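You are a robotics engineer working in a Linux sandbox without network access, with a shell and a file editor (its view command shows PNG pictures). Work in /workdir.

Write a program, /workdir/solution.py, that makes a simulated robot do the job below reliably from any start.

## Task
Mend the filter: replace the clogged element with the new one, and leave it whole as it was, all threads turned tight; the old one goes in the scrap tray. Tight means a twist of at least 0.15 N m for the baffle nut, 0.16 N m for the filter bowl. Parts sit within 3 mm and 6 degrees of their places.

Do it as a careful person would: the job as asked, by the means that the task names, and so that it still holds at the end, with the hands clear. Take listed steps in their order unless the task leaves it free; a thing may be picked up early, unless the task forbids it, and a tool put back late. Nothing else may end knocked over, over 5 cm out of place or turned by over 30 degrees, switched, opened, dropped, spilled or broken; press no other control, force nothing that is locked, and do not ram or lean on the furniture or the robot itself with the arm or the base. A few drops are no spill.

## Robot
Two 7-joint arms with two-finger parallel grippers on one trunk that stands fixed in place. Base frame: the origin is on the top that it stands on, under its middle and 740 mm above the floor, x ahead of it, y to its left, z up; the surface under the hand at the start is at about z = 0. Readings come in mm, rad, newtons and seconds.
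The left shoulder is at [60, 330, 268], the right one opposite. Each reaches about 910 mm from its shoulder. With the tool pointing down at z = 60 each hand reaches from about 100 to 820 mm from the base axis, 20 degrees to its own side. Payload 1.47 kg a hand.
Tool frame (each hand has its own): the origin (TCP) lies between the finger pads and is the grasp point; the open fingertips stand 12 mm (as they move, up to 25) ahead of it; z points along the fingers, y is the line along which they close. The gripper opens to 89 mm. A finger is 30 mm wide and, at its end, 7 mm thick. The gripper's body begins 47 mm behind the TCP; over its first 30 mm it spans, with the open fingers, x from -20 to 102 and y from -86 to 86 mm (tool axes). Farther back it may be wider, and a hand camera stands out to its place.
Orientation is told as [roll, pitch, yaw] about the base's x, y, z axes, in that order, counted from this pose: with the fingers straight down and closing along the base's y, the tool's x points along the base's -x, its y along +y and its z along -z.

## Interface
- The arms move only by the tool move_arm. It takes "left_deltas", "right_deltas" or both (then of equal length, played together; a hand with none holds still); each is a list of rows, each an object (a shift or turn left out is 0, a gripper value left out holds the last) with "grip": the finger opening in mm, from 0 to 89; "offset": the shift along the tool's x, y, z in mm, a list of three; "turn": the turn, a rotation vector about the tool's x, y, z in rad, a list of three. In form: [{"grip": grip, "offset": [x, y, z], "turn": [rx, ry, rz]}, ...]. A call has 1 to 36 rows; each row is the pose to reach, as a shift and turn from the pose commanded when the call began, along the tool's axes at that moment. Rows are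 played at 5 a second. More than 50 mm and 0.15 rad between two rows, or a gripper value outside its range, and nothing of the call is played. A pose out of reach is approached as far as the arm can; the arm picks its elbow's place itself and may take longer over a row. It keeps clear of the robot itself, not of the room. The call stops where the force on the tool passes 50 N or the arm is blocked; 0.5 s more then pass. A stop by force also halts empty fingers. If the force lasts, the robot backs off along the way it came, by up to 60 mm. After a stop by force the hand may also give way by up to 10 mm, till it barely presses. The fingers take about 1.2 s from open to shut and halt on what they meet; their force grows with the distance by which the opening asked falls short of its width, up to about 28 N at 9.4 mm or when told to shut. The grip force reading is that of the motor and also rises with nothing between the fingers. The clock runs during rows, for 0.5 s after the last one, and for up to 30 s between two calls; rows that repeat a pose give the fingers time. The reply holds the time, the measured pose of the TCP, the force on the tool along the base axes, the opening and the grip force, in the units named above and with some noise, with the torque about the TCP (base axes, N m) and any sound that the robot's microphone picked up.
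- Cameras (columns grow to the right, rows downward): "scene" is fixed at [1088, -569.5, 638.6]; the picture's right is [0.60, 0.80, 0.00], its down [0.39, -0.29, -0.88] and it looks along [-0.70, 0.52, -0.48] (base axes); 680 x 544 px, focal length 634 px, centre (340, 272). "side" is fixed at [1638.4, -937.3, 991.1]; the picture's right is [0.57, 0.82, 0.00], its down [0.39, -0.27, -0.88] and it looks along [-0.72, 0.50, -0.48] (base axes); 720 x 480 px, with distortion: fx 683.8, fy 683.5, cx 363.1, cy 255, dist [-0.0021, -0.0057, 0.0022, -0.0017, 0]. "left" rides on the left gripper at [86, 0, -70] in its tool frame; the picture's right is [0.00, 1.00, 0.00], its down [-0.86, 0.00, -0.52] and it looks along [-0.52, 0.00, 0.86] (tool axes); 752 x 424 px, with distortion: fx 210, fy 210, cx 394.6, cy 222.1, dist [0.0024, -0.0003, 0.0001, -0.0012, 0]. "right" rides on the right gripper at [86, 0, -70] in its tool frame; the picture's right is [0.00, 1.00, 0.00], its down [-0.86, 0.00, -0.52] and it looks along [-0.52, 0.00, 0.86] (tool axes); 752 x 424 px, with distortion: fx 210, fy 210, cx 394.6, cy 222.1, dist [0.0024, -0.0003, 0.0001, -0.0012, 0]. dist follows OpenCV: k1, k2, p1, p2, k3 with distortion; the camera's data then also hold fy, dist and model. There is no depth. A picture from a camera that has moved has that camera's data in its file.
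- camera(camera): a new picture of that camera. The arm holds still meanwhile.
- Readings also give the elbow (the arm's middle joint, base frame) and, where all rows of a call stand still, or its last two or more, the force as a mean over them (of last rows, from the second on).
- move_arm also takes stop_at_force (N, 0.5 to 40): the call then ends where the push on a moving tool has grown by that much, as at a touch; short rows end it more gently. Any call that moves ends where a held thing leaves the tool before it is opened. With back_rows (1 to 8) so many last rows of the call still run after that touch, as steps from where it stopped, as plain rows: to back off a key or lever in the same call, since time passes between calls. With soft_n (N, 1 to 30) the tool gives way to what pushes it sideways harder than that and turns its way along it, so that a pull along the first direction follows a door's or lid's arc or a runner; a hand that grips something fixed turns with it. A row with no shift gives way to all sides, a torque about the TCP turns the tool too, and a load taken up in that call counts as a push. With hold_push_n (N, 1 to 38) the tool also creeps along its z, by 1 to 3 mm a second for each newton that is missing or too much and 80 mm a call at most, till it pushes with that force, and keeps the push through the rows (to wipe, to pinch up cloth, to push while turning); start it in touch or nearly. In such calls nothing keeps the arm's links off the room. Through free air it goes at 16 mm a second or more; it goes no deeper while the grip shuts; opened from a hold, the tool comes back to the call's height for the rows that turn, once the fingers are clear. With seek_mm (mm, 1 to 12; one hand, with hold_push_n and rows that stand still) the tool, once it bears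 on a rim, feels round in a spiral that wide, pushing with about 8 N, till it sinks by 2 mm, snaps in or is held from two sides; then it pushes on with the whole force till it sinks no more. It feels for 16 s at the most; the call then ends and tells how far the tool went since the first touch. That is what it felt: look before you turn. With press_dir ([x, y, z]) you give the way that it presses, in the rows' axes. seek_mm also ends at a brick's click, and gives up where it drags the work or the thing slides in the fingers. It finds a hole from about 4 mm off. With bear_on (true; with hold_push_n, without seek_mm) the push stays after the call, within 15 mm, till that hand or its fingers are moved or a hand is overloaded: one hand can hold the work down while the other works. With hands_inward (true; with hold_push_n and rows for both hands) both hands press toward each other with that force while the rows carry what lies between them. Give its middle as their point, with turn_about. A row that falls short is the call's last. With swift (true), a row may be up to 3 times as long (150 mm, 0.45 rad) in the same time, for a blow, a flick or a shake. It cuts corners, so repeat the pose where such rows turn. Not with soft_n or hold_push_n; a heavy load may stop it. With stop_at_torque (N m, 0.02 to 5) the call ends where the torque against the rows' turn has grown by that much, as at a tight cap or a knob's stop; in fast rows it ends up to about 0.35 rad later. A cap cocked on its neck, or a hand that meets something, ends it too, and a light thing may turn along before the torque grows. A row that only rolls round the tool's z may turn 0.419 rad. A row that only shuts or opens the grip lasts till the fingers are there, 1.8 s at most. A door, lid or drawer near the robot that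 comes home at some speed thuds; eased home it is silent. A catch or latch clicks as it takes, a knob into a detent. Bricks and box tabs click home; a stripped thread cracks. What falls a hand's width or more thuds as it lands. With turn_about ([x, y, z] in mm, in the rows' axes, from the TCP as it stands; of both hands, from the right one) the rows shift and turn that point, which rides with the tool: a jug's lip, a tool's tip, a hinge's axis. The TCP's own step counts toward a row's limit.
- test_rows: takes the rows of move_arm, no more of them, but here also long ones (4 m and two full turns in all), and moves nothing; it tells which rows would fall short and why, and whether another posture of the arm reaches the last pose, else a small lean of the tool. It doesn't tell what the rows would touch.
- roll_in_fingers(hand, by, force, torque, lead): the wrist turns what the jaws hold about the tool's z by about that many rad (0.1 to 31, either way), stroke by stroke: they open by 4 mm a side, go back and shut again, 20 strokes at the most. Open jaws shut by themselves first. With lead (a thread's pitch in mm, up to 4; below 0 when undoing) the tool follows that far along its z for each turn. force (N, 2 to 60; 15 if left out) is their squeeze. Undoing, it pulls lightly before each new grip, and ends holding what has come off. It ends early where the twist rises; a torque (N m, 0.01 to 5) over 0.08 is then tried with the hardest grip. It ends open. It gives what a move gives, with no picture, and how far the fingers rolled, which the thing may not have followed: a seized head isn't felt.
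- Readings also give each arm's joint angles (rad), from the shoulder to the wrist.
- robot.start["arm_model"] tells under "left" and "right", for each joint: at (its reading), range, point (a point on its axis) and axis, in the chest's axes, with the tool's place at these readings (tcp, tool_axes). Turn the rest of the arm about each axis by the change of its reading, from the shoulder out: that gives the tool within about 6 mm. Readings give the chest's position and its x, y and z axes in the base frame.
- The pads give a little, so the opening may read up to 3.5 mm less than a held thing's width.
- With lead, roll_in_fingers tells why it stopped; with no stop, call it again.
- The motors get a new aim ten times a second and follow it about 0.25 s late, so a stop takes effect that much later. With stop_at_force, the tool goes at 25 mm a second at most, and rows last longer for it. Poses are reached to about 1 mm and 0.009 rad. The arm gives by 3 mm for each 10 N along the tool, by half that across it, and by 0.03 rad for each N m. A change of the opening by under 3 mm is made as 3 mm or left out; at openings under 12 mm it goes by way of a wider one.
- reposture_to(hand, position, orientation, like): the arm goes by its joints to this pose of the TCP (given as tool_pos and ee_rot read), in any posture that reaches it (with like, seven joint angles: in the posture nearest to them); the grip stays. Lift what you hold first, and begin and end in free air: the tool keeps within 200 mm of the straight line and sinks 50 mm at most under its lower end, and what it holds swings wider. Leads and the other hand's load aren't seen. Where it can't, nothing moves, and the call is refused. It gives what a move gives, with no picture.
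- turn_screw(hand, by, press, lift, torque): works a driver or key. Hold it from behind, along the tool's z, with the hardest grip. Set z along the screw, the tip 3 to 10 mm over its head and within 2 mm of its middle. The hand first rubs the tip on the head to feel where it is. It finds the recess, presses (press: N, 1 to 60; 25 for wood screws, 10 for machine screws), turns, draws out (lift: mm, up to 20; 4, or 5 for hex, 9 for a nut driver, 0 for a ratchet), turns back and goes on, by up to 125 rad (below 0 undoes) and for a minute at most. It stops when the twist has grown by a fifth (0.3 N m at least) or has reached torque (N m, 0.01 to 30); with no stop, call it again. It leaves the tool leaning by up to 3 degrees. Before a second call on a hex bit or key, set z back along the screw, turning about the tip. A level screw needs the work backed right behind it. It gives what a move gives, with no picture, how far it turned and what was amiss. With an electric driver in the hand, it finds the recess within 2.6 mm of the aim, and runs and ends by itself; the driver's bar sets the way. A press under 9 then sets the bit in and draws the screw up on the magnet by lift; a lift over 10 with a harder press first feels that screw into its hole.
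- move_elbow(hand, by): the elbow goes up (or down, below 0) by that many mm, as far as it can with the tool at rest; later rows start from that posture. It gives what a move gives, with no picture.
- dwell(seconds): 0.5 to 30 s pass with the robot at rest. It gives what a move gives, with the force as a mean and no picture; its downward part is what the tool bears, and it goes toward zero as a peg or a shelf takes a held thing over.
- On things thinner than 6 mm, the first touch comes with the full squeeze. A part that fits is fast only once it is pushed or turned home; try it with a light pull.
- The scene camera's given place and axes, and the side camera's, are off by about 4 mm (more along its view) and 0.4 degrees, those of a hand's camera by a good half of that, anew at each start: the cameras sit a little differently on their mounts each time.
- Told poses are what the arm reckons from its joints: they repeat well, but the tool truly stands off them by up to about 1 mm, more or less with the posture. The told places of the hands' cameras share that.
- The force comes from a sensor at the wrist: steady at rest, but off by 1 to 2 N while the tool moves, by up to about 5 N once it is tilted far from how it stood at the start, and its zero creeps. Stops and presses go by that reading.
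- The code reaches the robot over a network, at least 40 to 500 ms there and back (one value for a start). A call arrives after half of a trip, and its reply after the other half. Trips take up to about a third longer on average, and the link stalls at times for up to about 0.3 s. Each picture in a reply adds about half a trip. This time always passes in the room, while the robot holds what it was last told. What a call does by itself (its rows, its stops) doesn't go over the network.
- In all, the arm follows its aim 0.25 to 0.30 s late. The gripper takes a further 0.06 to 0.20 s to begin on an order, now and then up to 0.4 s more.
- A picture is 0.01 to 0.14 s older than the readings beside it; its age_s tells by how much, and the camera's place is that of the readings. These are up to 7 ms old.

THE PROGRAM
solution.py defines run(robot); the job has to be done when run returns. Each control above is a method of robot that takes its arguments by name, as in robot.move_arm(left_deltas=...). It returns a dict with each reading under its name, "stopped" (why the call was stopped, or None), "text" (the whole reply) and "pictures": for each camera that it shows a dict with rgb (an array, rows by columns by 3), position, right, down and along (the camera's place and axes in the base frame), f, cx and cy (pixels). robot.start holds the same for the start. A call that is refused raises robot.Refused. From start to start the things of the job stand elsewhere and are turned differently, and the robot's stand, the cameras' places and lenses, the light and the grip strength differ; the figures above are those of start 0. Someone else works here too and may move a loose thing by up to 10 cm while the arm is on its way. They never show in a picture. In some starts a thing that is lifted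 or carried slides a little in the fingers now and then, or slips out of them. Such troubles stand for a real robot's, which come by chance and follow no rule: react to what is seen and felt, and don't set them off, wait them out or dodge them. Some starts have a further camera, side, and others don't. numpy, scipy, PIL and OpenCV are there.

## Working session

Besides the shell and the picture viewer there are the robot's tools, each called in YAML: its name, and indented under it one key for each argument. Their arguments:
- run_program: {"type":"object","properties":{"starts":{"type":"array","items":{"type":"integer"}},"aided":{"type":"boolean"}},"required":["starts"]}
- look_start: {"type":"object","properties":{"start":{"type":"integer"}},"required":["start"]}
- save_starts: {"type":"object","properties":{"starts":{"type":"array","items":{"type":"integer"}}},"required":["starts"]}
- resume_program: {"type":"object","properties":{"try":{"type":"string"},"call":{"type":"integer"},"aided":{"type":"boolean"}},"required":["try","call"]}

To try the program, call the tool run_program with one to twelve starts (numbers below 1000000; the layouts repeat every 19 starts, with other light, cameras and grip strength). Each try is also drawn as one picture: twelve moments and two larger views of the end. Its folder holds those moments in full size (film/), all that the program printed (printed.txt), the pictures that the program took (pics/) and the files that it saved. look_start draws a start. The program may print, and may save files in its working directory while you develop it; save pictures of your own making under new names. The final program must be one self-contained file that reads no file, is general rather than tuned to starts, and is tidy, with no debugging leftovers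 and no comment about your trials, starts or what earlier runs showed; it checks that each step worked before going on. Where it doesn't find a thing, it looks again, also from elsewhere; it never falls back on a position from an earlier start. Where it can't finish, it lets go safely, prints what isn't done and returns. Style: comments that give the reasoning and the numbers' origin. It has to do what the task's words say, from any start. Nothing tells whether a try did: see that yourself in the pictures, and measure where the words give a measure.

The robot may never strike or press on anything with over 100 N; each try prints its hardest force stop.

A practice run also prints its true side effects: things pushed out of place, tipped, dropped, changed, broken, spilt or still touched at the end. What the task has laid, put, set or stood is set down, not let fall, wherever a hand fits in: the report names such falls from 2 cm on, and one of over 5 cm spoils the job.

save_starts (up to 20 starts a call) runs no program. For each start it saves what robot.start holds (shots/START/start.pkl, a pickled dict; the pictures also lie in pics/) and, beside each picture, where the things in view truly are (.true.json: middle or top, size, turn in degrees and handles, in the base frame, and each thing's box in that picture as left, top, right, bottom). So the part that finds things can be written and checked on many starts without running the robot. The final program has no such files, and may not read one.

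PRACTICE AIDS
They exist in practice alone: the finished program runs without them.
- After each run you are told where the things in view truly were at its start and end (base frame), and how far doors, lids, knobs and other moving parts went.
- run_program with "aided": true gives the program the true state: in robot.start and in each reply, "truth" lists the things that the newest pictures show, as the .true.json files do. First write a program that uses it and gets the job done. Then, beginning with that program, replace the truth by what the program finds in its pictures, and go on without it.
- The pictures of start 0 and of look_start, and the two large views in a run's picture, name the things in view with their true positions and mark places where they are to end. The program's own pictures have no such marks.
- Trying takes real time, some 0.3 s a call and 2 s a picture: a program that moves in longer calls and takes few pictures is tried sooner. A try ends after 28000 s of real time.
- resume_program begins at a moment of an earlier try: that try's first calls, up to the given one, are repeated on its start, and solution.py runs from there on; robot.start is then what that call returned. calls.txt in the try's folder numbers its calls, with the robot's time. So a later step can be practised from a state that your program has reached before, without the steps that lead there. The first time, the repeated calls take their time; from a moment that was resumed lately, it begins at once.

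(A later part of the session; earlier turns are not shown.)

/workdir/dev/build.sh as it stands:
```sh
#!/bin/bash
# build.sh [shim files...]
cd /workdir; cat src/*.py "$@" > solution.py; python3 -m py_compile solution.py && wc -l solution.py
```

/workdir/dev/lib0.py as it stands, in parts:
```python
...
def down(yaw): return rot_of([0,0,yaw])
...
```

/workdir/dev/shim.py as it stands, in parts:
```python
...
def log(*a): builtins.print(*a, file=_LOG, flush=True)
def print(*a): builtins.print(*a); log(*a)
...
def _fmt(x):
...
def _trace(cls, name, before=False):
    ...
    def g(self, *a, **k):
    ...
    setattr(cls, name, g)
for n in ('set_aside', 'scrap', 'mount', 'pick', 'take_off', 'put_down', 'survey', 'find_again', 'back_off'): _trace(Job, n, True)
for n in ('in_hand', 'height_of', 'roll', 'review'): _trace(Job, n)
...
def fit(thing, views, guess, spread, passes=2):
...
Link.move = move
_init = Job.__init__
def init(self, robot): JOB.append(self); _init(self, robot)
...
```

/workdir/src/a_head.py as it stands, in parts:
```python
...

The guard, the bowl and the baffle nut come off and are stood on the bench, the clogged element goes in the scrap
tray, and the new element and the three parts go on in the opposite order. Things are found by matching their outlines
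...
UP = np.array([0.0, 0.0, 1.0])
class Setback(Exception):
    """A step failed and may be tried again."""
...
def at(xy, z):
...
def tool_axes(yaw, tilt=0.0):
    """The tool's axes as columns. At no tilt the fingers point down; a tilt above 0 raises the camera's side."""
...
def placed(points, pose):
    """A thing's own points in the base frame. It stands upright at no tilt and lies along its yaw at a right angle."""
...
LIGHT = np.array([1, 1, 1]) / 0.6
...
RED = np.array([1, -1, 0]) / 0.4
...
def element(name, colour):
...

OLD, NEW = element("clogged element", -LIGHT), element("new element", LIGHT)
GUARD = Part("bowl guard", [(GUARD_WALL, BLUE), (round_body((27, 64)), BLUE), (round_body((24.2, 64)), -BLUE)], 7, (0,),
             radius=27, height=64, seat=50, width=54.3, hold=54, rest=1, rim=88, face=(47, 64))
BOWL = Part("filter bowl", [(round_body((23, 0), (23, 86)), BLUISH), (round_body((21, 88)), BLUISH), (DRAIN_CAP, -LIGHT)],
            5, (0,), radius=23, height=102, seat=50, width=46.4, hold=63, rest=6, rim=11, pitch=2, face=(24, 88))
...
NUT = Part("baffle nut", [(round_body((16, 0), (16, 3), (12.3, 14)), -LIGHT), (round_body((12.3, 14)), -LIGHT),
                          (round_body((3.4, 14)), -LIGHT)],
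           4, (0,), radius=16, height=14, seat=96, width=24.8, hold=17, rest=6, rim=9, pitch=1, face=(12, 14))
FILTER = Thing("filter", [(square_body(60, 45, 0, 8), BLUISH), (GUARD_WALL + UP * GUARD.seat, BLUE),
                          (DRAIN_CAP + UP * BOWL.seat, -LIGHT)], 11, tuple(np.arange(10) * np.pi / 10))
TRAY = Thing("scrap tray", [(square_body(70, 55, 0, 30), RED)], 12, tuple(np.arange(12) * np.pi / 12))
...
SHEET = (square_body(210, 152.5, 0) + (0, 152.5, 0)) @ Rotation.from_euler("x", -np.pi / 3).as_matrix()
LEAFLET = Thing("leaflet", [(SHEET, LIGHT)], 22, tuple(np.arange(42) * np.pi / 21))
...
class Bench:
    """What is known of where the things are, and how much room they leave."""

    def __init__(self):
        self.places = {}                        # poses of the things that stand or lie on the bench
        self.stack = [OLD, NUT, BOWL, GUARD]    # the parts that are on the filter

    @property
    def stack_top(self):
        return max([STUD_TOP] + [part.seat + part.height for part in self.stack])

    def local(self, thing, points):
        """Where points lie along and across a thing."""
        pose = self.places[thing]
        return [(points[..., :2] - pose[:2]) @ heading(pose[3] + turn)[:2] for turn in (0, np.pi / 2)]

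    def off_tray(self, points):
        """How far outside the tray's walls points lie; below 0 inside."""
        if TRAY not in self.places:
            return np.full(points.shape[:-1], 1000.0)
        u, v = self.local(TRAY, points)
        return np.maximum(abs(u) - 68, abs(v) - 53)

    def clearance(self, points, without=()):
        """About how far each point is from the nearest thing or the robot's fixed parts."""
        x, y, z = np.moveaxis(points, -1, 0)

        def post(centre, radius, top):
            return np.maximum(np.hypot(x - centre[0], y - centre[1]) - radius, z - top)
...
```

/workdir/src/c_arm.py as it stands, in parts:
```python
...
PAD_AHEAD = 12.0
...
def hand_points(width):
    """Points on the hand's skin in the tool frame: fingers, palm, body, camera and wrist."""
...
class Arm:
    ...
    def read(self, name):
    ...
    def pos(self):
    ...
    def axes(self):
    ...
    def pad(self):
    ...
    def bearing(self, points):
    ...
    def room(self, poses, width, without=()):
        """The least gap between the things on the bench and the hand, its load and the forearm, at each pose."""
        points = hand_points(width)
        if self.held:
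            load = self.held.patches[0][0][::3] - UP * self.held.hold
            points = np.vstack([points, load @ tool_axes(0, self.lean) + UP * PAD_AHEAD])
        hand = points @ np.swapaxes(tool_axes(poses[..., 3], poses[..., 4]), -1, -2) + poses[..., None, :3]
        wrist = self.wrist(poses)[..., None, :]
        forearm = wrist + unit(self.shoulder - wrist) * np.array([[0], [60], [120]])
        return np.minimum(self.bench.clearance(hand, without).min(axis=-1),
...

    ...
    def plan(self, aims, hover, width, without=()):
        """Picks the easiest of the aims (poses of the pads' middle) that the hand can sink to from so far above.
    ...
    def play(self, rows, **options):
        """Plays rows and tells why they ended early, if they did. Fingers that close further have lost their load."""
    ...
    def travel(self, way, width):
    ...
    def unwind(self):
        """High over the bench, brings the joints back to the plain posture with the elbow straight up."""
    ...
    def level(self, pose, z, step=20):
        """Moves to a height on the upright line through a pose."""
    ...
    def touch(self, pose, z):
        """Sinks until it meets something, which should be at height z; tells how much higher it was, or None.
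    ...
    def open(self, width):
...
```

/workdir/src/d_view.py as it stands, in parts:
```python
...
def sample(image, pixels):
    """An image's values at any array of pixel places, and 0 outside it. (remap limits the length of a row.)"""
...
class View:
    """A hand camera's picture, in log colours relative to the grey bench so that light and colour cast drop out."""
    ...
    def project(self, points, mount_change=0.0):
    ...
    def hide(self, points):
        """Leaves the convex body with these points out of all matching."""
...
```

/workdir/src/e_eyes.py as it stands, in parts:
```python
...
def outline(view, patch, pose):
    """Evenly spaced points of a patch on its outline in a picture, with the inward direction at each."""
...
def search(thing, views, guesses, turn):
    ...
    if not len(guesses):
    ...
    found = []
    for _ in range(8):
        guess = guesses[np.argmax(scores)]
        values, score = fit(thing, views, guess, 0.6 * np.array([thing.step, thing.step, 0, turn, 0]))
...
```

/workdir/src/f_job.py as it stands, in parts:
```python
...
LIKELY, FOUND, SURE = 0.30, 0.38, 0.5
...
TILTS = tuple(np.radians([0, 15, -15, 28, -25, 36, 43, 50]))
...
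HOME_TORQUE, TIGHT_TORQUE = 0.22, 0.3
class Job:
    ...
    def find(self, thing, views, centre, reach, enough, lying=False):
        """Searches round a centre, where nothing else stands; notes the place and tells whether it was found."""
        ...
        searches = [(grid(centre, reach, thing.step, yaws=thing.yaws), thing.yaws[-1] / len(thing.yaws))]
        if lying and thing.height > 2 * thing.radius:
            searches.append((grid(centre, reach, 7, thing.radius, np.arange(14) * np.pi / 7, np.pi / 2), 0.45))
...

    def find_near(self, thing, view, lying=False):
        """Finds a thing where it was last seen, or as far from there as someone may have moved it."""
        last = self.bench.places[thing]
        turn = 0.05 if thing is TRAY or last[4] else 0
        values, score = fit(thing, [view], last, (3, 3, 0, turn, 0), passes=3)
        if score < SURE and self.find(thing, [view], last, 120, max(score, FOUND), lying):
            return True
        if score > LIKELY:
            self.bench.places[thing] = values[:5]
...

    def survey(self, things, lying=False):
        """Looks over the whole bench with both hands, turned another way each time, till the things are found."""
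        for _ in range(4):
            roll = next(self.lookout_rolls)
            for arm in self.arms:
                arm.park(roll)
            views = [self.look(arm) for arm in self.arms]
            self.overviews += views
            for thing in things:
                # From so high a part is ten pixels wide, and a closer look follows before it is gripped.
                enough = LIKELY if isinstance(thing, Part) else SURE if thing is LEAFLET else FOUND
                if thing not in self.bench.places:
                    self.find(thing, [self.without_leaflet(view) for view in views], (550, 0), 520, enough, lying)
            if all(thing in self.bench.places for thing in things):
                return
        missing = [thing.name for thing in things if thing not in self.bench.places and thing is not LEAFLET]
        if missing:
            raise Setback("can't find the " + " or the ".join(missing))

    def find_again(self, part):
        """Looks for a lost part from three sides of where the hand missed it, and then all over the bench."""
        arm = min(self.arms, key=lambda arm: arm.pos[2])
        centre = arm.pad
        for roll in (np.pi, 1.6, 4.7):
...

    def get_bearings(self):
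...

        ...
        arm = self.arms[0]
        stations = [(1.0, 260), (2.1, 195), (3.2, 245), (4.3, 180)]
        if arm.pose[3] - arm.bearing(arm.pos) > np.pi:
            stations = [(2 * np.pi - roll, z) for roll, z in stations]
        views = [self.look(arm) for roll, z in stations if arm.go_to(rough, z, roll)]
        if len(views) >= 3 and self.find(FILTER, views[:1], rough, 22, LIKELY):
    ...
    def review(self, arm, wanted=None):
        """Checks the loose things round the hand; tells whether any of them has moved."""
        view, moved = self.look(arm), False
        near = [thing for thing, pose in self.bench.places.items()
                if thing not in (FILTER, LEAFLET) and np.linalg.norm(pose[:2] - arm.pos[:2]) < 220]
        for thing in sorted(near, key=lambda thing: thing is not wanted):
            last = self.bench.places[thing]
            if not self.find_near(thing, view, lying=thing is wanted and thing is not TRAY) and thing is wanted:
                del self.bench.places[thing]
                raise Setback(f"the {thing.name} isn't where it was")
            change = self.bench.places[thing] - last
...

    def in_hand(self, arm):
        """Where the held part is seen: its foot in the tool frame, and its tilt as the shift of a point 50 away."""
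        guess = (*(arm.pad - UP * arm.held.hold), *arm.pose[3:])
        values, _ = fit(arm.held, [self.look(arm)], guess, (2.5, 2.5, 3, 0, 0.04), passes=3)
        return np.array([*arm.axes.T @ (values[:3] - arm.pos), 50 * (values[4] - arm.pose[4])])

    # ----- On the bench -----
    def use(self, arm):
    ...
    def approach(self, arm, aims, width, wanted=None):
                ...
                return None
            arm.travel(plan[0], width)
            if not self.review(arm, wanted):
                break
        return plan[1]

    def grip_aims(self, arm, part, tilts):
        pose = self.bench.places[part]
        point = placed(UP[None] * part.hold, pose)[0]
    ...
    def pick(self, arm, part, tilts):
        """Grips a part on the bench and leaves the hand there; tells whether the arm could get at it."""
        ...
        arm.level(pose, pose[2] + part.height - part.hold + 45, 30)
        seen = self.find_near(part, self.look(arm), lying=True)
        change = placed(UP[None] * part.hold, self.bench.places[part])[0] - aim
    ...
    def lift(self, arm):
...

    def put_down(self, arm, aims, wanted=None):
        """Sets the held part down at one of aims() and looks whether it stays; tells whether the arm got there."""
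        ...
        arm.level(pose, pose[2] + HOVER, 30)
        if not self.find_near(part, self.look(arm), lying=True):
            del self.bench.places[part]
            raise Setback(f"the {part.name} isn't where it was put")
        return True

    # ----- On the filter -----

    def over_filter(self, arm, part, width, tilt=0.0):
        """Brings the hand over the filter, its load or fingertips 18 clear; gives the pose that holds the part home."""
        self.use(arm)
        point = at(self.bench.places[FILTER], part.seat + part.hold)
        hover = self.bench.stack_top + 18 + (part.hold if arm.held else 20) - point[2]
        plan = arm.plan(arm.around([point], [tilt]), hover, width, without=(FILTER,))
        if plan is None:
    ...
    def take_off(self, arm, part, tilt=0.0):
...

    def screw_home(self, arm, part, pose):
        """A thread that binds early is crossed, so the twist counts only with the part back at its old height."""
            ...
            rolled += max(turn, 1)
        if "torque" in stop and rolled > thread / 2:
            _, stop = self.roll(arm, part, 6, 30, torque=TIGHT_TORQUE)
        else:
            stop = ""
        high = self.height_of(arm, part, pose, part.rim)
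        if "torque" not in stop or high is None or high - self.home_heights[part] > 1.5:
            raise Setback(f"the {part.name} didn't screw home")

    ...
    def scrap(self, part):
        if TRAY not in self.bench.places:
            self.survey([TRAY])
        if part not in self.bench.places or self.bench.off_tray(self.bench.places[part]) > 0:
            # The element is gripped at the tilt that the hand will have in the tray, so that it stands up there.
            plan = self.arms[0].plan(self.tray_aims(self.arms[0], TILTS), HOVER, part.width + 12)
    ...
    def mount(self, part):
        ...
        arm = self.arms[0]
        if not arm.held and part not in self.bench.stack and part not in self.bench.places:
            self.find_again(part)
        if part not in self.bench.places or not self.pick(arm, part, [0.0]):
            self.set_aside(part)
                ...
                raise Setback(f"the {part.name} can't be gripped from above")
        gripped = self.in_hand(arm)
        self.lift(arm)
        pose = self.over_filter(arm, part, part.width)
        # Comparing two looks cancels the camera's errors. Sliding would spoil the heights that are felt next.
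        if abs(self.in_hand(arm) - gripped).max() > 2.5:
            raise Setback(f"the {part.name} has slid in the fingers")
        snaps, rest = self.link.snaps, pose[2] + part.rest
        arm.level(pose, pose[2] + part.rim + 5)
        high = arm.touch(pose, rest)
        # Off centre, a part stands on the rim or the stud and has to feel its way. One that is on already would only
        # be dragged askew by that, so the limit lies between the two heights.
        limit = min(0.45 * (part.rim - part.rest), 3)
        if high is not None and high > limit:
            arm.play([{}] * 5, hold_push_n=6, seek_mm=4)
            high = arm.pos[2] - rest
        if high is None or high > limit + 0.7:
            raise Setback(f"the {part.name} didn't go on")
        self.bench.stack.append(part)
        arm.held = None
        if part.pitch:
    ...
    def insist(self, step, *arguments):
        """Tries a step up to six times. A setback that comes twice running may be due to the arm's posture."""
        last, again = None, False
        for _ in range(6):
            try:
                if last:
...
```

```bash
cd /workdir; python3 - <<'E'
import re
def sub(path, old, new):
    s = open(path).read(); assert s.count(old) == 1, (path, s.count(old), old[:60]); open(path, 'w').write(s.replace(old, new))
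A, C, D, F = 'src/a_head.py', 'src/c_arm.py', 'src/d_view.py', 'src/f_job.py'
sub(A, '''OLD, NEW = element("clogged element", -LIGHT), element("new element", LIGHT)''',
'''# The clogged element is brown: darker than the bench, and less red than the tray.
OLD, NEW = element("clogged element", -LIGHT - RED), element("new element", LIGHT)''')

sub(C, '''    @property
    def pose(self):''', '''    @property
    def load(self):
        """Points on the held part, in the tool frame."""
        if not self.held:
            return np.zeros((0, 3))
        return (self.held.patches[0][0] - UP * self.held.hold) @ tool_axes(0, self.lean) + UP * PAD_AHEAD

    @property
    def twisted(self):
        """Whether the upper arm has rolled over. The first joint is then at its end, and the tool strays as it turns."""
        return abs(self.read("joint angles")[2]) > 1.4

    @property
    def pose(self):''')
sub(C, '''        points = hand_points(width)
        if self.held:
            load = self.held.patches[0][0][::3] - UP * self.held.hold
            points = np.vstack([points, load @ tool_axes(0, self.lean) + UP * PAD_AHEAD])
''', '''        points = np.vstack([hand_points(width), self.load[::3]])
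''')

sub(F, '''    def find_near(self, thing, view, lying=False):
        """Finds a thing where it was last seen, or as far from there as someone may have moved it."""
        last = self.bench.places[thing]
        turn = 0.05 if thing is TRAY or last[4] else 0
        values, score = fit(thing, [view], last, (3, 3, 0, turn, 0), passes=3)
        if score < SURE and self.find(thing, [view], last, 120, max(score, FOUND), lying):
            return True
''', '''    def find_near(self, thing, view, wanted=True):
        """Finds a thing where it was last seen, or as far from there as someone may have moved it.

        A part beside the hand's way may just be hidden, so it takes a sure match to believe that it has moved.
        """
        last = self.bench.places[thing]
        turn = 0.05 if thing is TRAY or last[4] else 0
        values, score = fit(thing, [view], last, (3, 3, 0, turn, 0), passes=3)
        enough = max(score, FOUND) if wanted or thing is TRAY else SURE
        if score < SURE and self.find(thing, [view], last, 120, enough, lying=wanted):
            return True
''')
sub(F, '''        if lying and thing.height > 2 * thing.radius:''', '''        if lying and isinstance(thing, Part) and thing.height > 2 * thing.radius:''')
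sub(F, '''        for _ in range(4):
            roll = next(self.lookout_rolls)''', '''        # From so high a part is ten pixels wide. In the end a faint match will do, since a closer look follows.
        for least in (FOUND, FOUND, FOUND, LIKELY, LIKELY):
            roll = next(self.lookout_rolls)''')
sub(F, '''                # From so high a part is ten pixels wide, and a closer look follows before it is gripped.
                enough = LIKELY if isinstance(thing, Part) else SURE if thing is LEAFLET else FOUND
''', '''                enough = SURE if thing is LEAFLET else least
''')
sub(F, '''    def find_again(self, part):
        """Looks for a lost part from three sides of where the hand missed it, and then all over the bench."""
        arm = min(self.arms, key=lambda arm: arm.pos[2])
''', '''    def locate(self, part):
        """If a part is lost, looks for it from three sides of where the hand missed it, and then all over the bench."""
        if part in (*self.bench.places, *self.bench.stack, *(arm.held for arm in self.arms)):
            return
        arm = min(self.arms, key=lambda arm: arm.pos[2])
''')
sub(F, '''        stations = [(1.0, 260), (2.1, 195), (3.2, 245), (4.3, 180)]
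        if arm.pose[3] - arm.bearing(arm.pos) > np.pi:
            stations = [(2 * np.pi - roll, z) for roll, z in stations]
''', '''        stations = [(3.2, 245), (4.3, 180), (2.1, 195), (1.0, 260)]
''')
sub(F, '''        view, moved = self.look(arm), False
        near = [thing for thing, pose in self.bench.places.items()
                if thing not in (FILTER, LEAFLET) and np.linalg.norm(pose[:2] - arm.pos[:2]) < 220]
        for thing in sorted(near, key=lambda thing: thing is not wanted):
            last = self.bench.places[thing]
            if not self.find_near(thing, view, lying=thing is wanted and thing is not TRAY) and thing is wanted:
''', '''        view, moved = self.look(arm), False
        view.hide(arm.pos + 1.15 * arm.load @ arm.axes.T)
        near = [thing for thing, pose in self.bench.places.items()
                if thing not in (FILTER, LEAFLET) and np.linalg.norm(pose[:2] - arm.pos[:2]) < 220]
        for thing in sorted(near, key=lambda thing: (thing is not TRAY, thing is not wanted)):
            last = self.bench.places[thing]
            if not self.find_near(thing, view, thing is wanted) and thing is wanted:
''')
sub(F, '''    def in_hand(self, arm):
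        """Where the held part is seen: its foot in the tool frame, and its tilt as the shift of a point 50 away."""
        guess = (*(arm.pad - UP * arm.held.hold), *arm.pose[3:])
        values, _ = fit(arm.held, [self.look(arm)], guess, (2.5, 2.5, 3, 0, 0.04), passes=3)
        return np.array([*arm.axes.T @ (values[:3] - arm.pos), 50 * (values[4] - arm.pose[4])])
''', '''    def in_hand(self, arm, guess, spread):
        """Where the held part's foot is seen in the tool frame, near a guess and with the fingers pointing down."""
        values, _ = fit(arm.held, [self.look(arm)], (*(arm.pos + arm.axes @ guess), 0, 0), spread, passes=3)
        return arm.axes.T @ (values[:3] - arm.pos)
''')
sub(F, '''        seen = self.find_near(part, self.look(arm), lying=True)''', '''        seen = self.find_near(part, self.look(arm))''')
sub(F, '''        if not self.find_near(part, self.look(arm), lying=True):
            del self.bench.places[part]
            raise Setback(f"the {part.name} isn't where it was put")
        return True
''', '''        self.review(arm, part)
        return True
''')
sub(F, '''    def over_filter(self, arm, part, width, tilt=0.0):
        """Brings the hand over the filter, its load or fingertips 18 clear; gives the pose that holds the part home."""
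        self.use(arm)
        point = at(self.bench.places[FILTER], part.seat + part.hold)
        hover = self.bench.stack_top + 18 + (part.hold if arm.held else 20) - point[2]
''', '''    def over_filter(self, arm, part, width, tilt=0.0, unwound=False):
        """Brings the hand over the filter, its load or fingertips 25 clear; gives the pose that holds the part home."""
        self.use(arm)
        point = at(self.bench.places[FILTER], part.seat + part.hold)
        hover = self.bench.stack_top + 25 + (part.hold if arm.held else 13) - point[2]
''')
sub(F, '''        arm.travel(plan[0], width)
        return plan[1]

    def height_of''', '''        arm.travel(plan[0], width)
        if arm.twisted and not unwound:
            arm.unwind()
            return self.over_filter(arm, part, width, tilt, unwound=True)
        return plan[1]

    def height_of''')
sub(F, '''        if "torque" in stop and rolled > thread / 2:
            _, stop = self.roll(arm, part, 6, 30, torque=TIGHT_TORQUE)
        else:
            stop = ""
        high = self.height_of(arm, part, pose, part.rim)
        if "torque" not in stop or high is None or high - self.home_heights[part] > 1.5:
''', '''        seated = "torque" in stop and rolled > thread / 2
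        if seated:
            # The pads may slip just short of this twist, so it needn't be reached; a second go gains a few degrees.
            for _ in range(2):
                self.roll(arm, part, 1, 30, torque=TIGHT_TORQUE)
        high = self.height_of(arm, part, pose, part.rim)
        if not seated or high is None or high - self.home_heights[part] > 1.5:
''')
sub(F, '''        for arm in self.arms:
            if arm.held is part:
                return arm
        if part in self.bench.stack:
            self.take_off(self.arms[0], part, tilt)
            return self.arms[0]
        if part not in self.bench.places:
            self.find_again(part)
        for arm in self.arms:
            if self.pick(arm, part, TILTS):
                self.lift(arm)
                return arm
        raise''', '''        self.locate(part)
        for arm in self.arms:
            if arm.held is part:
                return arm
        if part in self.bench.stack:
            self.take_off(self.arms[0], part, tilt)
            return self.arms[0]
        for arm in self.arms:
            if self.pick(arm, part, TILTS):
                self.lift(arm)
                return arm
        del self.bench.places[part]
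        raise''')
sub(F, '''            self.survey([TRAY])
        if part not in''', '''            self.survey([TRAY])
        self.locate(part)
        if part not in''')
sub(F, '''        if not arm.held and part not in self.bench.stack and part not in self.bench.places:
            self.find_again(part)
''', '''        self.locate(part)
''')
sub(F, '''        gripped = self.in_hand(arm)
        self.lift(arm)
        pose = self.over_filter(arm, part, part.width)
        # Comparing two looks cancels the camera's errors. Sliding would spoil the heights that are felt next.
        if abs(self.in_hand(arm) - gripped).max() > 2.5:
            raise Setback(f"the {part.name} has slid in the fingers")
        snaps, rest = self.link.snaps, pose[2] + part.rest
        arm.level(pose, pose[2] + part.rim + 5)
        high = arm.touch(pose, rest)
        # Off centre, a part stands on the rim or the stud and has to feel its way. One that is on already would only
        # be dragged askew by that, so the limit lies between the two heights.
        limit = min(0.45 * (part.rim - part.rest), 3)
        if high is not None and high > limit:
            arm.play([{}] * 5, hold_push_n=6, seek_mm=4)
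            high = arm.pos[2] - rest
        if high is None or high > limit + 0.7:
            raise Setback(f"the {part.name} didn't go on")
        self.bench.stack.append(part)
''', '''        gripped = self.in_hand(arm, UP * (PAD_AHEAD + part.hold), (2.5, 2.5))
        self.lift(arm)
        pose = self.over_filter(arm, part, part.width)
        snaps = self.link.snaps
        self.lower_on(arm, part, pose, gripped)
        self.bench.stack.append(part)
''')
sub(F, '''    def screw_home(self, arm, part, pose):''', '''    def lower_on(self, arm, part, pose, gripped):
        """Lowers the held part till it rests on its thread, catch or seat.

        If it stops high, it has either slid down in the fingers or stands off centre on the rim or the stud. Only then
        does it feel its way, for one that is on already would be dragged askew.
        """
        rest, limit = pose[2] + part.rest, min(0.45 * (part.rim - part.rest), 3)
        arm.level(pose, min(pose[2] + part.rim + 18, arm.pos[2]))
        high = arm.touch(pose, rest)
        if high is not None and high > limit:
            # Comparing two looks cancels the camera's errors.
            slid = self.in_hand(arm, gripped + 3 * UP, (0.3, 0.3, 5))[2] - gripped[2]
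            if slid > part.height / 4:
                raise Setback(f"the {part.name} has slid too far in the fingers")
            if high - slid > limit:
                arm.play([{}] * 5, hold_push_n=6, seek_mm=4)
            high = arm.pos[2] - rest - slid
        if high is None or high > limit + 0.7:
            raise Setback(f"the {part.name} didn't go on")

    def screw_home(self, arm, part, pose):''')
sub(F, '''        """Tries a step up to six times.''', '''        """Tries a step up to eight times.''')
sub(F, '''        for _ in range(6):
            try:''', '''        for _ in range(8):
            try:''')
S='dev/shim.py'
sub(S, "'find_again'", "'locate'")
sub(S, "_init = Job.__init__", '''_lower_on = Job.lower_on
def lower_on(self, arm, part, pose, gripped):
    _lower_on(self, arm, part, pose, gripped)
    log('   SLIDE', part.name, _fmt(self.in_hand(arm, gripped + 3 * UP, (0.3, 0.3, 5)) - gripped), 'high', _fmt(arm.pos[2] - pose[2] - part.rest))
Job.lower_on = lower_on
_trace(Arm, 'unwind', True)
_init = Job.__init__''')
E
cat > dev/v.py <<'E'
import sys, os
sys.path.insert(0,'/workdir/dev')
from data import *
import glob as _g
from types import SimpleNamespace as NS
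exec('\n'.join(open(f).read() for f in sorted(_g.glob('/workdir/src/[a-f]_*.py'))))
np.set_printoptions(precision=1, suppress=True, linewidth=200)
THINGS={k.name:k for k in (GUARD,BOWL,NUT,OLD,NEW,TRAY,FILTER,LEAFLET)}
def armof(s): return NS(pos=s['pos'],axes=s['axes'],width=s['width'],mount=s['mount'])
def view(s):
    v=View(s['pic'],armof(s))
    if 'leaflet' in s['places']: v.hide(placed(SHEET,s['places']['leaflet']))
    return v
def jobof(s):
    j=Job.__new__(Job); j.bench=Bench(); j.bench.places={THINGS[n]:np.array(p) for n,p in s['places'].items()}; return j
def foot(s, kind):
    t=s['truth'][kind.name]; return np.array(t['centre'],float)-UP*kind.height/2
def crop(s, p, half, size=240, v=None):
    v=v or view(s); c=v.project(np.array(p,float))
    k=size/2/(half*v.focal[0]/max((p-v.position)@v.axes[2],20))
    M=np.array([[k,0,size/2-k*c[0]],[0,k,size/2-k*c[1]]])
    img=(np.exp(v.colour)-0.15).clip(0,3)**0.8*130
    return cv2.warpAffine(img.astype(np.float32),M,(size,size),flags=cv2.INTER_CUBIC).clip(0,255).astype(np.uint8).copy(), M
def draw(s, thing, pose, half, size=300, v=None):
    v=v or view(s); pose=np.pad(np.array(pose,float),(0,11-len(pose)))
    c=placed(np.vstack([p for p,_ in thing.patches]),pose); c=(c.max(0)+c.min(0))/2
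    im,M=crop(s,c,half,size,v=v)
    for p,_ in thing.patches:
        b,n=outline(v,p,pose); px=v.project(placed(b,pose),pose[5:]); ok=sample(v.clear,px)>.99
        for q,o in zip(px@M[:,:2].T+M[:,2],ok):
            cv2.circle(im,tuple(q.round().astype(int)),1,(255,255,0) if o else (255,0,0),-1)
    return im
E
cat > dev/t_old.py <<'E'
exec(open('/workdir/dev/v.py').read())
for name, shots in load('021_*'):
    for i,s in enumerate(shots):
        if 'clogged element' in s['truth'] and not s['held'] and s['tag'] in ('put_down','survey') and s['truth']['clogged element']['centre'][2]<30:
            p=foot(s,OLD)
            if s['tag']=='put_down' and np.linalg.norm(p[:2]-s['pos'][:2])>40: continue
            v=view(s); val,sc=fit(OLD,[v],(*p,0,0),(3,3,0,0,0),3)
            j=jobof(s); j.bench.places.pop(OLD,None); ok=j.find(OLD,[v],(550,0) if s['tag']=='survey' else p,520 if s['tag']=='survey' else 120,0.0,True)
            print(name,i,s['tag'],val[:3]-p,round(sc,2), j.bench.places[OLD][:3]-p, j.bench.places[OLD][4])
# slide estimates from the hover looks
for name, shots in load('021_*'):
    ih=[s for s in shots if s['tag']=='in_hand']; g=None
    for s in ih:
        part=THINGS[s['held']]; tr=s['axes'].T@(foot(s,part)-s['pos'])
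        def look(guess,spread): return s['axes'].T@(fit(part,[view(s)],(*(s['pos']+s['axes']@guess),0,0),spread,3)[0][:3]-s['pos'])
        if s['pos'][2]<100: g=look(UP*(PAD_AHEAD+part.hold),(2.5,2.5)); t0=tr
        else: print(name,part.name,'seen',round(look(g+3*UP,(.3,.3,5))[2]-g[2],1),'true',round(tr[2]-t0[2],1), 'g',g-t0)
E
python3 dev/t_old.py
```

```text
021_start57 13 put_down [-0.3 -0.7  0. ] 0.68 [-0.3 -0.7  0. ] 0.0
021_start63 13 put_down [ 0.7 -0.6  0. ] 0.67 [ 0.7 -0.6  0. ] 0.0
021_start65 16 put_down [ 1.2 -1.1  0. ] 0.41 [ 1.1 -1.1  0. ] 0.0
021_start65 17 survey [0. 0. 0.] 0.0 [-498.    13.3    9. ] 1.5707963267948966
021_start65 18 survey [0. 0. 0.] 0.0 [-474.8  200.9    9. ] 1.5707963267948966
021_start65 19 survey [0. 0. 0.] 0.0 [-156.4  279.8    9. ] 1.5707963267948966
021_start65 20 survey [0. 0. 0.] 0.0 [-100.4  357.3    9. ] 1.5707963267948966
021_start65 21 survey [2.7 1.1 0. ] 0.6 [2.7 1.1 0. ] 0.0
021_start65 22 survey [-0.5  1.9  0. ] 0.59 [-0.5  1.9  0. ] 0.0
021_start74 13 put_down [ 1.5 -0.8  0. ] 0.69 [ 1.5 -0.8  0. ] 0.0
021_start75 14 put_down [0.8 0.8 0. ] 0.67 [0.8 0.8 0. ] 0.0
021_start57 new element seen -0.5 true 0.0 g [-0.1  0.8 -0.1]
021_start57 new element seen 0.1 true 0.1 g [-0.9  1.3 -0.2]
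021_start57 new element seen -0.2 true 0.2 g [-0.6  1.1  0.1]
021_start57 new element seen 0.1 true 0.6 g [-0.7  0.6  0.4]
021_start57 new element seen -0.5 true -0.9 g [ 0.6  0.4 -0.2]
021_start57 baffle nut seen 0.5 true -0.0 g [-0.6  0.   0.2]
021_start57 baffle nut seen -0.2 true 0.1 g [-1.   0.9  0.4]
021_start57 baffle nut seen -0.9 true -0.2 g [-0.4  0.3  0.1]
021_start57 baffle nut seen -0.1 true -0.0 g [0.1 0.3 0.5]
021_start57 filter bowl seen 4.3 true 4.5 g [-1.   1.   0.3]
021_start57 filter bowl seen -0.5 true -0.5 g [-1.5  0.6  0.5]
021_start57 bowl guard seen 0.6 true 0.0 g [-0.1  0.  -0. ]
021_start63 new element seen -0.7 true -0.1 g [0.3 1.2 0.7]
021_start63 baffle nut seen -0.0 true 0.0 g [ 0.6  0.8 -0.4]
021_start63 filter bowl seen 0.1 true -0.6 g [ 1.1  0.6 -0.5]
021_start63 bowl guard seen -0.0 true -0.7 g [ 0.8  1.7 -0. ]
021_start74 new element seen -0.6 true -0.7 g [ 0.7 -0.9 -0.3]
021_start74 new element seen 0.4 true 0.1 g [ 1.6 -0.7  0. ]
021_start74 baffle nut seen 0.3 true 0.2 g [-0.  -1.3  0.4]
021_start74 filter bowl seen 0.5 true -0.1 g [ 1.  -1.2  0.1]
021_start74 bowl guard seen 0.2 true 0.4 g [ 1.7 -1.  -0.6]
021_start75 new element seen 0.3 true -0.3 g [ 2.6 -0.8 -0.1]
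021_start75 baffle nut seen -0.4 true -0.5 g [ 2.5  0.3 -0.6]
021_start75 baffle nut seen -0.1 true -0.7 g [ 3.   0.3 -0.4]
021_start75 filter bowl seen 9.1 true 9.1 g [ 3.  -0.1 -0.3]
021_start75 filter bowl seen 2.1 true 3.2 g [ 3.4 -0.2 -0.2]
021_start75 filter bowl seen 1.0 true 0.1 g [ 2.5 -0.3  0. ]
021_start75 bowl guard seen 0.5 true -0.1 g [ 4.2  0.4 -0.5]
```

```bash
cd /workdir; dev/build.sh dev/shim.py
```

```text
1208 solution.py
```

run_program:
  starts: [76,77,78,79,80,81,82,83,84,85,86,87]
  aided: true

```text
start 76: the program ran to its end; ended at 932 s after 200 calls; force stops 0; side effects: none; picture: runs/024_start76/film.png
truly, at the start (base frame, mm): new element middle [647.0, -43.0, 17.0], turned 54.0 degrees; baffle nut middle [500.0, -57.0, 103.0], turned 0.0 degrees; filter bowl middle [500.0, -57.0, 101.0], turned 0.0 degrees; bowl guard middle [500.0, -57.0, 82.0], turned 0.0 degrees; clogged element middle [500.0, -57.0, 79.0], turned 0.0 degrees; filter scrap top [199.0, -135.0, 4.0], turned 12.0 degrees; scrap tray middle [199.0, -135.0, 15.0], turned 12.0 degrees; leaflet middle [623.0, 190.0, 133.0], turned -4.0 degrees
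truly, at the end (base frame, mm): new element middle [500.0, -57.0, 79.0], turned 60.0 degrees; baffle nut middle [500.0, -57.0, 103.0], turned 6.0 degrees; filter bowl middle [500.0, -57.0, 101.0], turned 5.0 degrees; bowl guard middle [500.0, -57.0, 82.0], turned 4.0 degrees; clogged element middle [201.0, -136.0, 21.0], turned 58.0 degrees; filter scrap top [199.0, -135.0, 4.0], turned 12.0 degrees
The filter is mended.

start 77: the program ran to its end; ended at 1032 s after 208 calls; force stops 0; side effects: none; picture: runs/024_start77/film.png
truly, at the start (base frame, mm): new element middle [429.0, -139.0, 17.0], turned 120.0 degrees; baffle nut middle [207.0, -76.0, 103.0], turned -45.0 degrees; filter bowl middle [207.0, -76.0, 101.0], turned -45.0 degrees; bowl guard middle [207.0, -76.0, 82.0], turned -45.0 degrees; clogged element middle [207.0, -76.0, 79.0], turned -45.0 degrees; filter scrap top [85.0, 149.0, 4.0], turned -34.0 degrees; leaflet middle [490.0, 75.0, 133.0], turned -60.0 degrees
truly, at the end (base frame, mm): new element middle [206.0, -76.0, 79.0], turned -173.0 degrees; baffle nut middle [207.0, -76.0, 103.0], turned 109.0 degrees; filter bowl middle [207.0, -76.0, 101.0], turned 151.0 degrees; bowl guard middle [207.0, -76.0, 82.0], turned -46.0 degrees; clogged element middle [87.0, 151.0, 21.0], turned -36.0 degrees; filter scrap top [85.0, 149.0, 4.0], turned -34.0 degrees
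The filter is mended.

start 78: the program ran to its end; ended at 944 s after 206 calls; force stops 0; side effects: none; picture: runs/024_start78/film.png
truly, at the start (base frame, mm): new element middle [496.0, 158.0, 17.0], turned -33.0 degrees; baffle nut middle [600.0, 57.0, 103.0], turned 180.0 degrees; filter bowl middle [600.0, 57.0, 101.0], turned 180.0 degrees; bowl guard middle [600.0, 57.0, 82.0], turned 180.0 degrees; clogged element middle [600.0, 57.0, 79.0], turned 180.0 degrees; filter scrap top [767.0, 48.0, 4.0], turned -174.0 degrees
truly, at the end (base frame, mm): new element middle [599.0, 57.0, 79.0], turned -85.0 degrees; baffle nut middle [600.0, 57.0, 103.0], turned 168.0 degrees; filter bowl middle [600.0, 57.0, 101.0], turned 148.0 degrees; bowl guard middle [600.0, 57.0, 82.0], turned 180.0 degrees; clogged element middle [751.0, 46.0, 21.0], turned -175.0 degrees; filter scrap top [767.0, 48.0, 4.0], turned -174.0 degrees
Setback: the new element has moved.
The filter is mended.

start 79: the program ran to its end; ended at 1005 s after 241 calls; force stops 0; side effects: none; picture: runs/024_start79/film.png
truly, at the start (base frame, mm): new element middle [369.0, -247.0, 17.0], turned -152.0 degrees; baffle nut middle [172.0, -182.0, 103.0], turned -45.0 degrees; filter bowl middle [172.0, -182.0, 101.0], turned -45.0 degrees; bowl guard middle [172.0, -182.0, 82.0], turned -45.0 degrees; clogged element middle [172.0, -182.0, 79.0], turned -45.0 degrees; filter scrap top [108.0, 106.0, 4.0], turned -74.0 degrees; leaflet middle [474.0, 41.0, 133.0], turned -48.0 degrees
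truly, at the end (base frame, mm): new element middle [172.0, -182.0, 79.0], turned -114.0 degrees; baffle nut middle [172.0, -182.0, 103.0], turned 88.0 degrees; filter bowl middle [172.0, -182.0, 101.0], turned -23.0 degrees; bowl guard middle [172.0, -182.0, 82.0], turned -45.0 degrees; clogged element middle [106.0, 106.0, 21.0], turned -68.0 degrees; filter scrap top [108.0, 106.0, 4.0], turned -74.0 degrees
Setback: can't make out the filter from near by.
Setback: the fingers missed the baffle nut.
Setback: the baffle nut isn't where it was.
The filter is mended.

start 80: the program ran to its end; ended at 980 s after 238 calls; force stops 0; side effects: none; picture: runs/024_start80/film.png
truly, at the start (base frame, mm): new element middle [424.0, -161.0, 17.0], turned 67.0 degrees; baffle nut middle [313.0, -182.0, 103.0], turned -45.0 degrees; filter bowl middle [313.0, -182.0, 101.0], turned -45.0 degrees; bowl guard middle [313.0, -182.0, 82.0], turned -45.0 degrees; clogged element middle [313.0, -182.0, 79.0], turned -45.0 degrees; filter scrap top [154.0, 95.0, 4.0], turned -23.0 degrees; leaflet middle [524.0, 116.0, 133.0], turned -65.0 degrees
truly, at the end (base frame, mm): new element middle [314.0, -182.0, 79.0], turned 44.0 degrees; baffle nut middle [313.0, -182.0, 103.0], turned 117.0 degrees; filter bowl middle [313.0, -182.0, 101.0], turned -46.0 degrees; bowl guard middle [313.0, -182.0, 82.0], turned -46.0 degrees; clogged element middle [152.0, 98.0, 21.0], turned 3.0 degrees; filter scrap top [154.0, 95.0, 4.0], turned -23.0 degrees
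Setback: the baffle nut slipped out of the fingers.
Setback: the new element slipped out of the fingers.
Setback: the new element has moved.
The filter is mended.

start 81: the program ran to its end; ended at 879 s after 195 calls; force stops 0; side effects: none; picture: runs/024_start81/film.png
truly, at the start (base frame, mm): new element middle [488.0, -53.0, 17.0], turned -142.0 degrees; baffle nut middle [600.0, 57.0, 103.0], turned -180.0 degrees; filter bowl middle [600.0, 57.0, 101.0], turned 180.0 degrees; bowl guard middle [600.0, 57.0, 82.0], turned 180.0 degrees; clogged element middle [600.0, 57.0, 79.0], turned -180.0 degrees; filter scrap top [832.0, 154.0, 4.0], turned 147.0 degrees
truly, at the end (base frame, mm): new element middle [600.0, 57.0, 79.0], turned -128.0 degrees; baffle nut middle [600.0, 57.0, 103.0], turned -12.0 degrees; filter bowl middle [600.0, 57.0, 101.0], turned 0.0 degrees; bowl guard middle [600.0, 57.0, 82.0], turned 180.0 degrees; clogged element middle [820.0, 162.0, 21.0], turned -165.0 degrees; filter scrap top [832.0, 154.0, 4.0], turned 147.0 degrees
The filter is mended.

start 82: the program ran to its end; ended at 973 s after 210 calls; force stops 0; side effects: none; picture: runs/024_start82/film.png
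truly, at the start (base frame, mm): new element middle [128.0, -91.0, 17.0], turned 119.0 degrees; baffle nut middle [193.0, -150.0, 103.0], turned -90.0 degrees; filter bowl middle [193.0, -150.0, 101.0], turned -90.0 degrees; bowl guard middle [193.0, -150.0, 82.0], turned -90.0 degrees; filter scrap top [192.0, 142.0, 4.0], turned -113.0 degrees; leaflet middle [590.0, -84.0, 133.0], turned -80.0 degrees
truly, at the end (base frame, mm): new element middle [194.0, -150.0, 79.0], turned -171.0 degrees; baffle nut middle [193.0, -150.0, 103.0], turned 54.0 degrees; filter bowl middle [193.0, -150.0, 101.0], turned 84.0 degrees; bowl guard middle [193.0, -150.0, 82.0], turned -82.0 degrees; clogged element middle [196.0, 162.0, 21.0], turned -70.0 degrees; filter scrap top [192.0, 142.0, 4.0], turned -113.0 degrees
Setback: can't make out the filter from near by.
The filter is mended.

start 83: the program ran to its end; ended at 931 s after 205 calls; force stops 0; side effects: none; picture: runs/024_start83/film.png
truly, at the start (base frame, mm): new element middle [514.0, -351.0, 17.0], turned 170.0 degrees; baffle nut middle [278.0, -146.0, 103.0], turned -45.0 degrees; filter bowl middle [278.0, -146.0, 101.0], turned -45.0 degrees; bowl guard middle [278.0, -146.0, 82.0], turned -45.0 degrees; clogged element middle [278.0, -146.0, 79.0], turned -45.0 degrees; filter scrap top [180.0, 86.0, 4.0], turned -81.0 degrees; leaflet middle [510.0, 89.0, 133.0], turned -51.0 degrees; scrap tray middle [180.0, 86.0, 15.0], turned -81.0 degrees
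truly, at the end (base frame, mm): new element middle [277.0, -147.0, 79.0], turned -146.0 degrees; baffle nut middle [278.0, -146.0, 103.0], turned 62.0 degrees; filter bowl middle [278.0, -146.0, 101.0], turned 137.0 degrees; bowl guard middle [278.0, -146.0, 82.0], turned -44.0 degrees; clogged element middle [179.0, 86.0, 21.0], turned -65.0 degrees; filter scrap top [180.0, 86.0, 4.0], turned -81.0 degrees
Setback: can't make out the filter from near by.
The filter is mended.

start 84: the program ran to its end; ended at 963 s after 200 calls; force stops 0; side effects: none; picture: runs/024_start84/film.png
truly, at the start (base frame, mm): new element middle [538.0, 174.0, 17.0], turned -69.0 degrees; baffle nut middle [600.0, 57.0, 103.0], turned 180.0 degrees; filter bowl middle [600.0, 57.0, 101.0], turned 180.0 degrees; bowl guard middle [600.0, 57.0, 82.0], turned 180.0 degrees; clogged element middle [600.0, 57.0, 79.0], turned 180.0 degrees; filter scrap top [870.0, -4.0, 4.0], turned -173.0 degrees
truly, at the end (base frame, mm): new element middle [600.0, 56.0, 79.0], turned -78.0 degrees; baffle nut middle [600.0, 57.0, 103.0], turned -13.0 degrees; filter bowl middle [600.0, 57.0, 101.0], turned -156.0 degrees; bowl guard middle [600.0, 57.0, 82.0], turned -179.0 degrees; clogged element middle [855.0, -6.0, 21.0], turned -160.0 degrees; filter scrap top [870.0, -4.0, 4.0], turned -173.0 degrees
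The filter is mended.

start 85: the program ran to its end; ended at 900 s after 200 calls; force stops 0; side effects: none; picture: runs/024_start85/film.png
truly, at the start (base frame, mm): new element middle [618.0, -50.0, 17.0], turned -48.0 degrees; baffle nut middle [600.0, 57.0, 103.0], turned 180.0 degrees; filter bowl middle [600.0, 57.0, 101.0], turned 180.0 degrees; bowl guard middle [600.0, 57.0, 82.0], turned 180.0 degrees; clogged element middle [600.0, 57.0, 79.0], turned 180.0 degrees; filter scrap top [783.0, 122.0, 4.0], turned 161.0 degrees; leaflet middle [592.0, -322.0, 133.0], turned -171.0 degrees
truly, at the end (base frame, mm): new element middle [601.0, 57.0, 79.0], turned -23.0 degrees; baffle nut middle [600.0, 57.0, 103.0], turned -15.0 degrees; filter bowl middle [600.0, 57.0, 101.0], turned 180.0 degrees; bowl guard middle [600.0, 57.0, 82.0], turned -180.0 degrees; clogged element middle [765.0, 128.0, 21.0], turned -169.0 degrees; filter scrap top [783.0, 122.0, 4.0], turned 161.0 degrees
The filter is mended.

start 86: the program ran to its end; ended at 957 s after 201 calls; force stops 0; side effects: none; picture: runs/024_start86/film.png
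truly, at the start (base frame, mm): new element middle [378.0, -82.0, 17.0], turned 87.0 degrees; baffle nut middle [243.0, -111.0, 103.0], turned -45.0 degrees; filter bowl middle [243.0, -111.0, 101.0], turned -45.0 degrees; bowl guard middle [243.0, -111.0, 82.0], turned -45.0 degrees; clogged element middle [243.0, -111.0, 79.0], turned -45.0 degrees; filter scrap top [137.0, 87.0, 4.0], turned -84.0 degrees; leaflet middle [586.0, 61.0, 133.0], turned -31.0 degrees
truly, at the end (base frame, mm): new element middle [242.0, -111.0, 79.0], turned 100.0 degrees; baffle nut middle [243.0, -111.0, 103.0], turned 121.0 degrees; filter bowl middle [243.0, -111.0, 101.0], turned 99.0 degrees; bowl guard middle [243.0, -111.0, 82.0], turned -43.0 degrees; clogged element middle [135.0, 87.0, 21.0], turned -69.0 degrees; filter scrap top [137.0, 87.0, 4.0], turned -84.0 degrees
Setback: the baffle nut has moved.
The filter is mended.

start 87: the program ran to its end; ended at 948 s after 212 calls; force stops 0; side effects: none; picture: runs/024_start87/film.png
truly, at the start (base frame, mm): new element middle [403.0, -256.0, 17.0], turned 147.0 degrees; baffle nut middle [313.0, -182.0, 103.0], turned -45.0 degrees; filter bowl middle [313.0, -182.0, 101.0], turned -45.0 degrees; bowl guard middle [313.0, -182.0, 82.0], turned -45.0 degrees; clogged element middle [313.0, -182.0, 79.0], turned -45.0 degrees; filter scrap top [179.0, -48.0, 4.0], turned -19.0 degrees; leaflet middle [540.0, -8.0, 133.0], turned -48.0 degrees; scrap tray middle [179.0, -48.0, 15.0], turned -19.0 degrees
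truly, at the end (base frame, mm): new element middle [314.0, -182.0, 79.0], turned -177.0 degrees; baffle nut middle [313.0, -182.0, 103.0], turned 115.0 degrees; filter bowl middle [313.0, -182.0, 101.0], turned -66.0 degrees; bowl guard middle [313.0, -182.0, 82.0], turned -46.0 degrees; clogged element middle [179.0, -49.0, 21.0], turned -6.0 degrees; filter scrap top [179.0, -48.0, 4.0], turned -19.0 degrees
Setback: can't make out the filter from near by.
The filter is mended.
```

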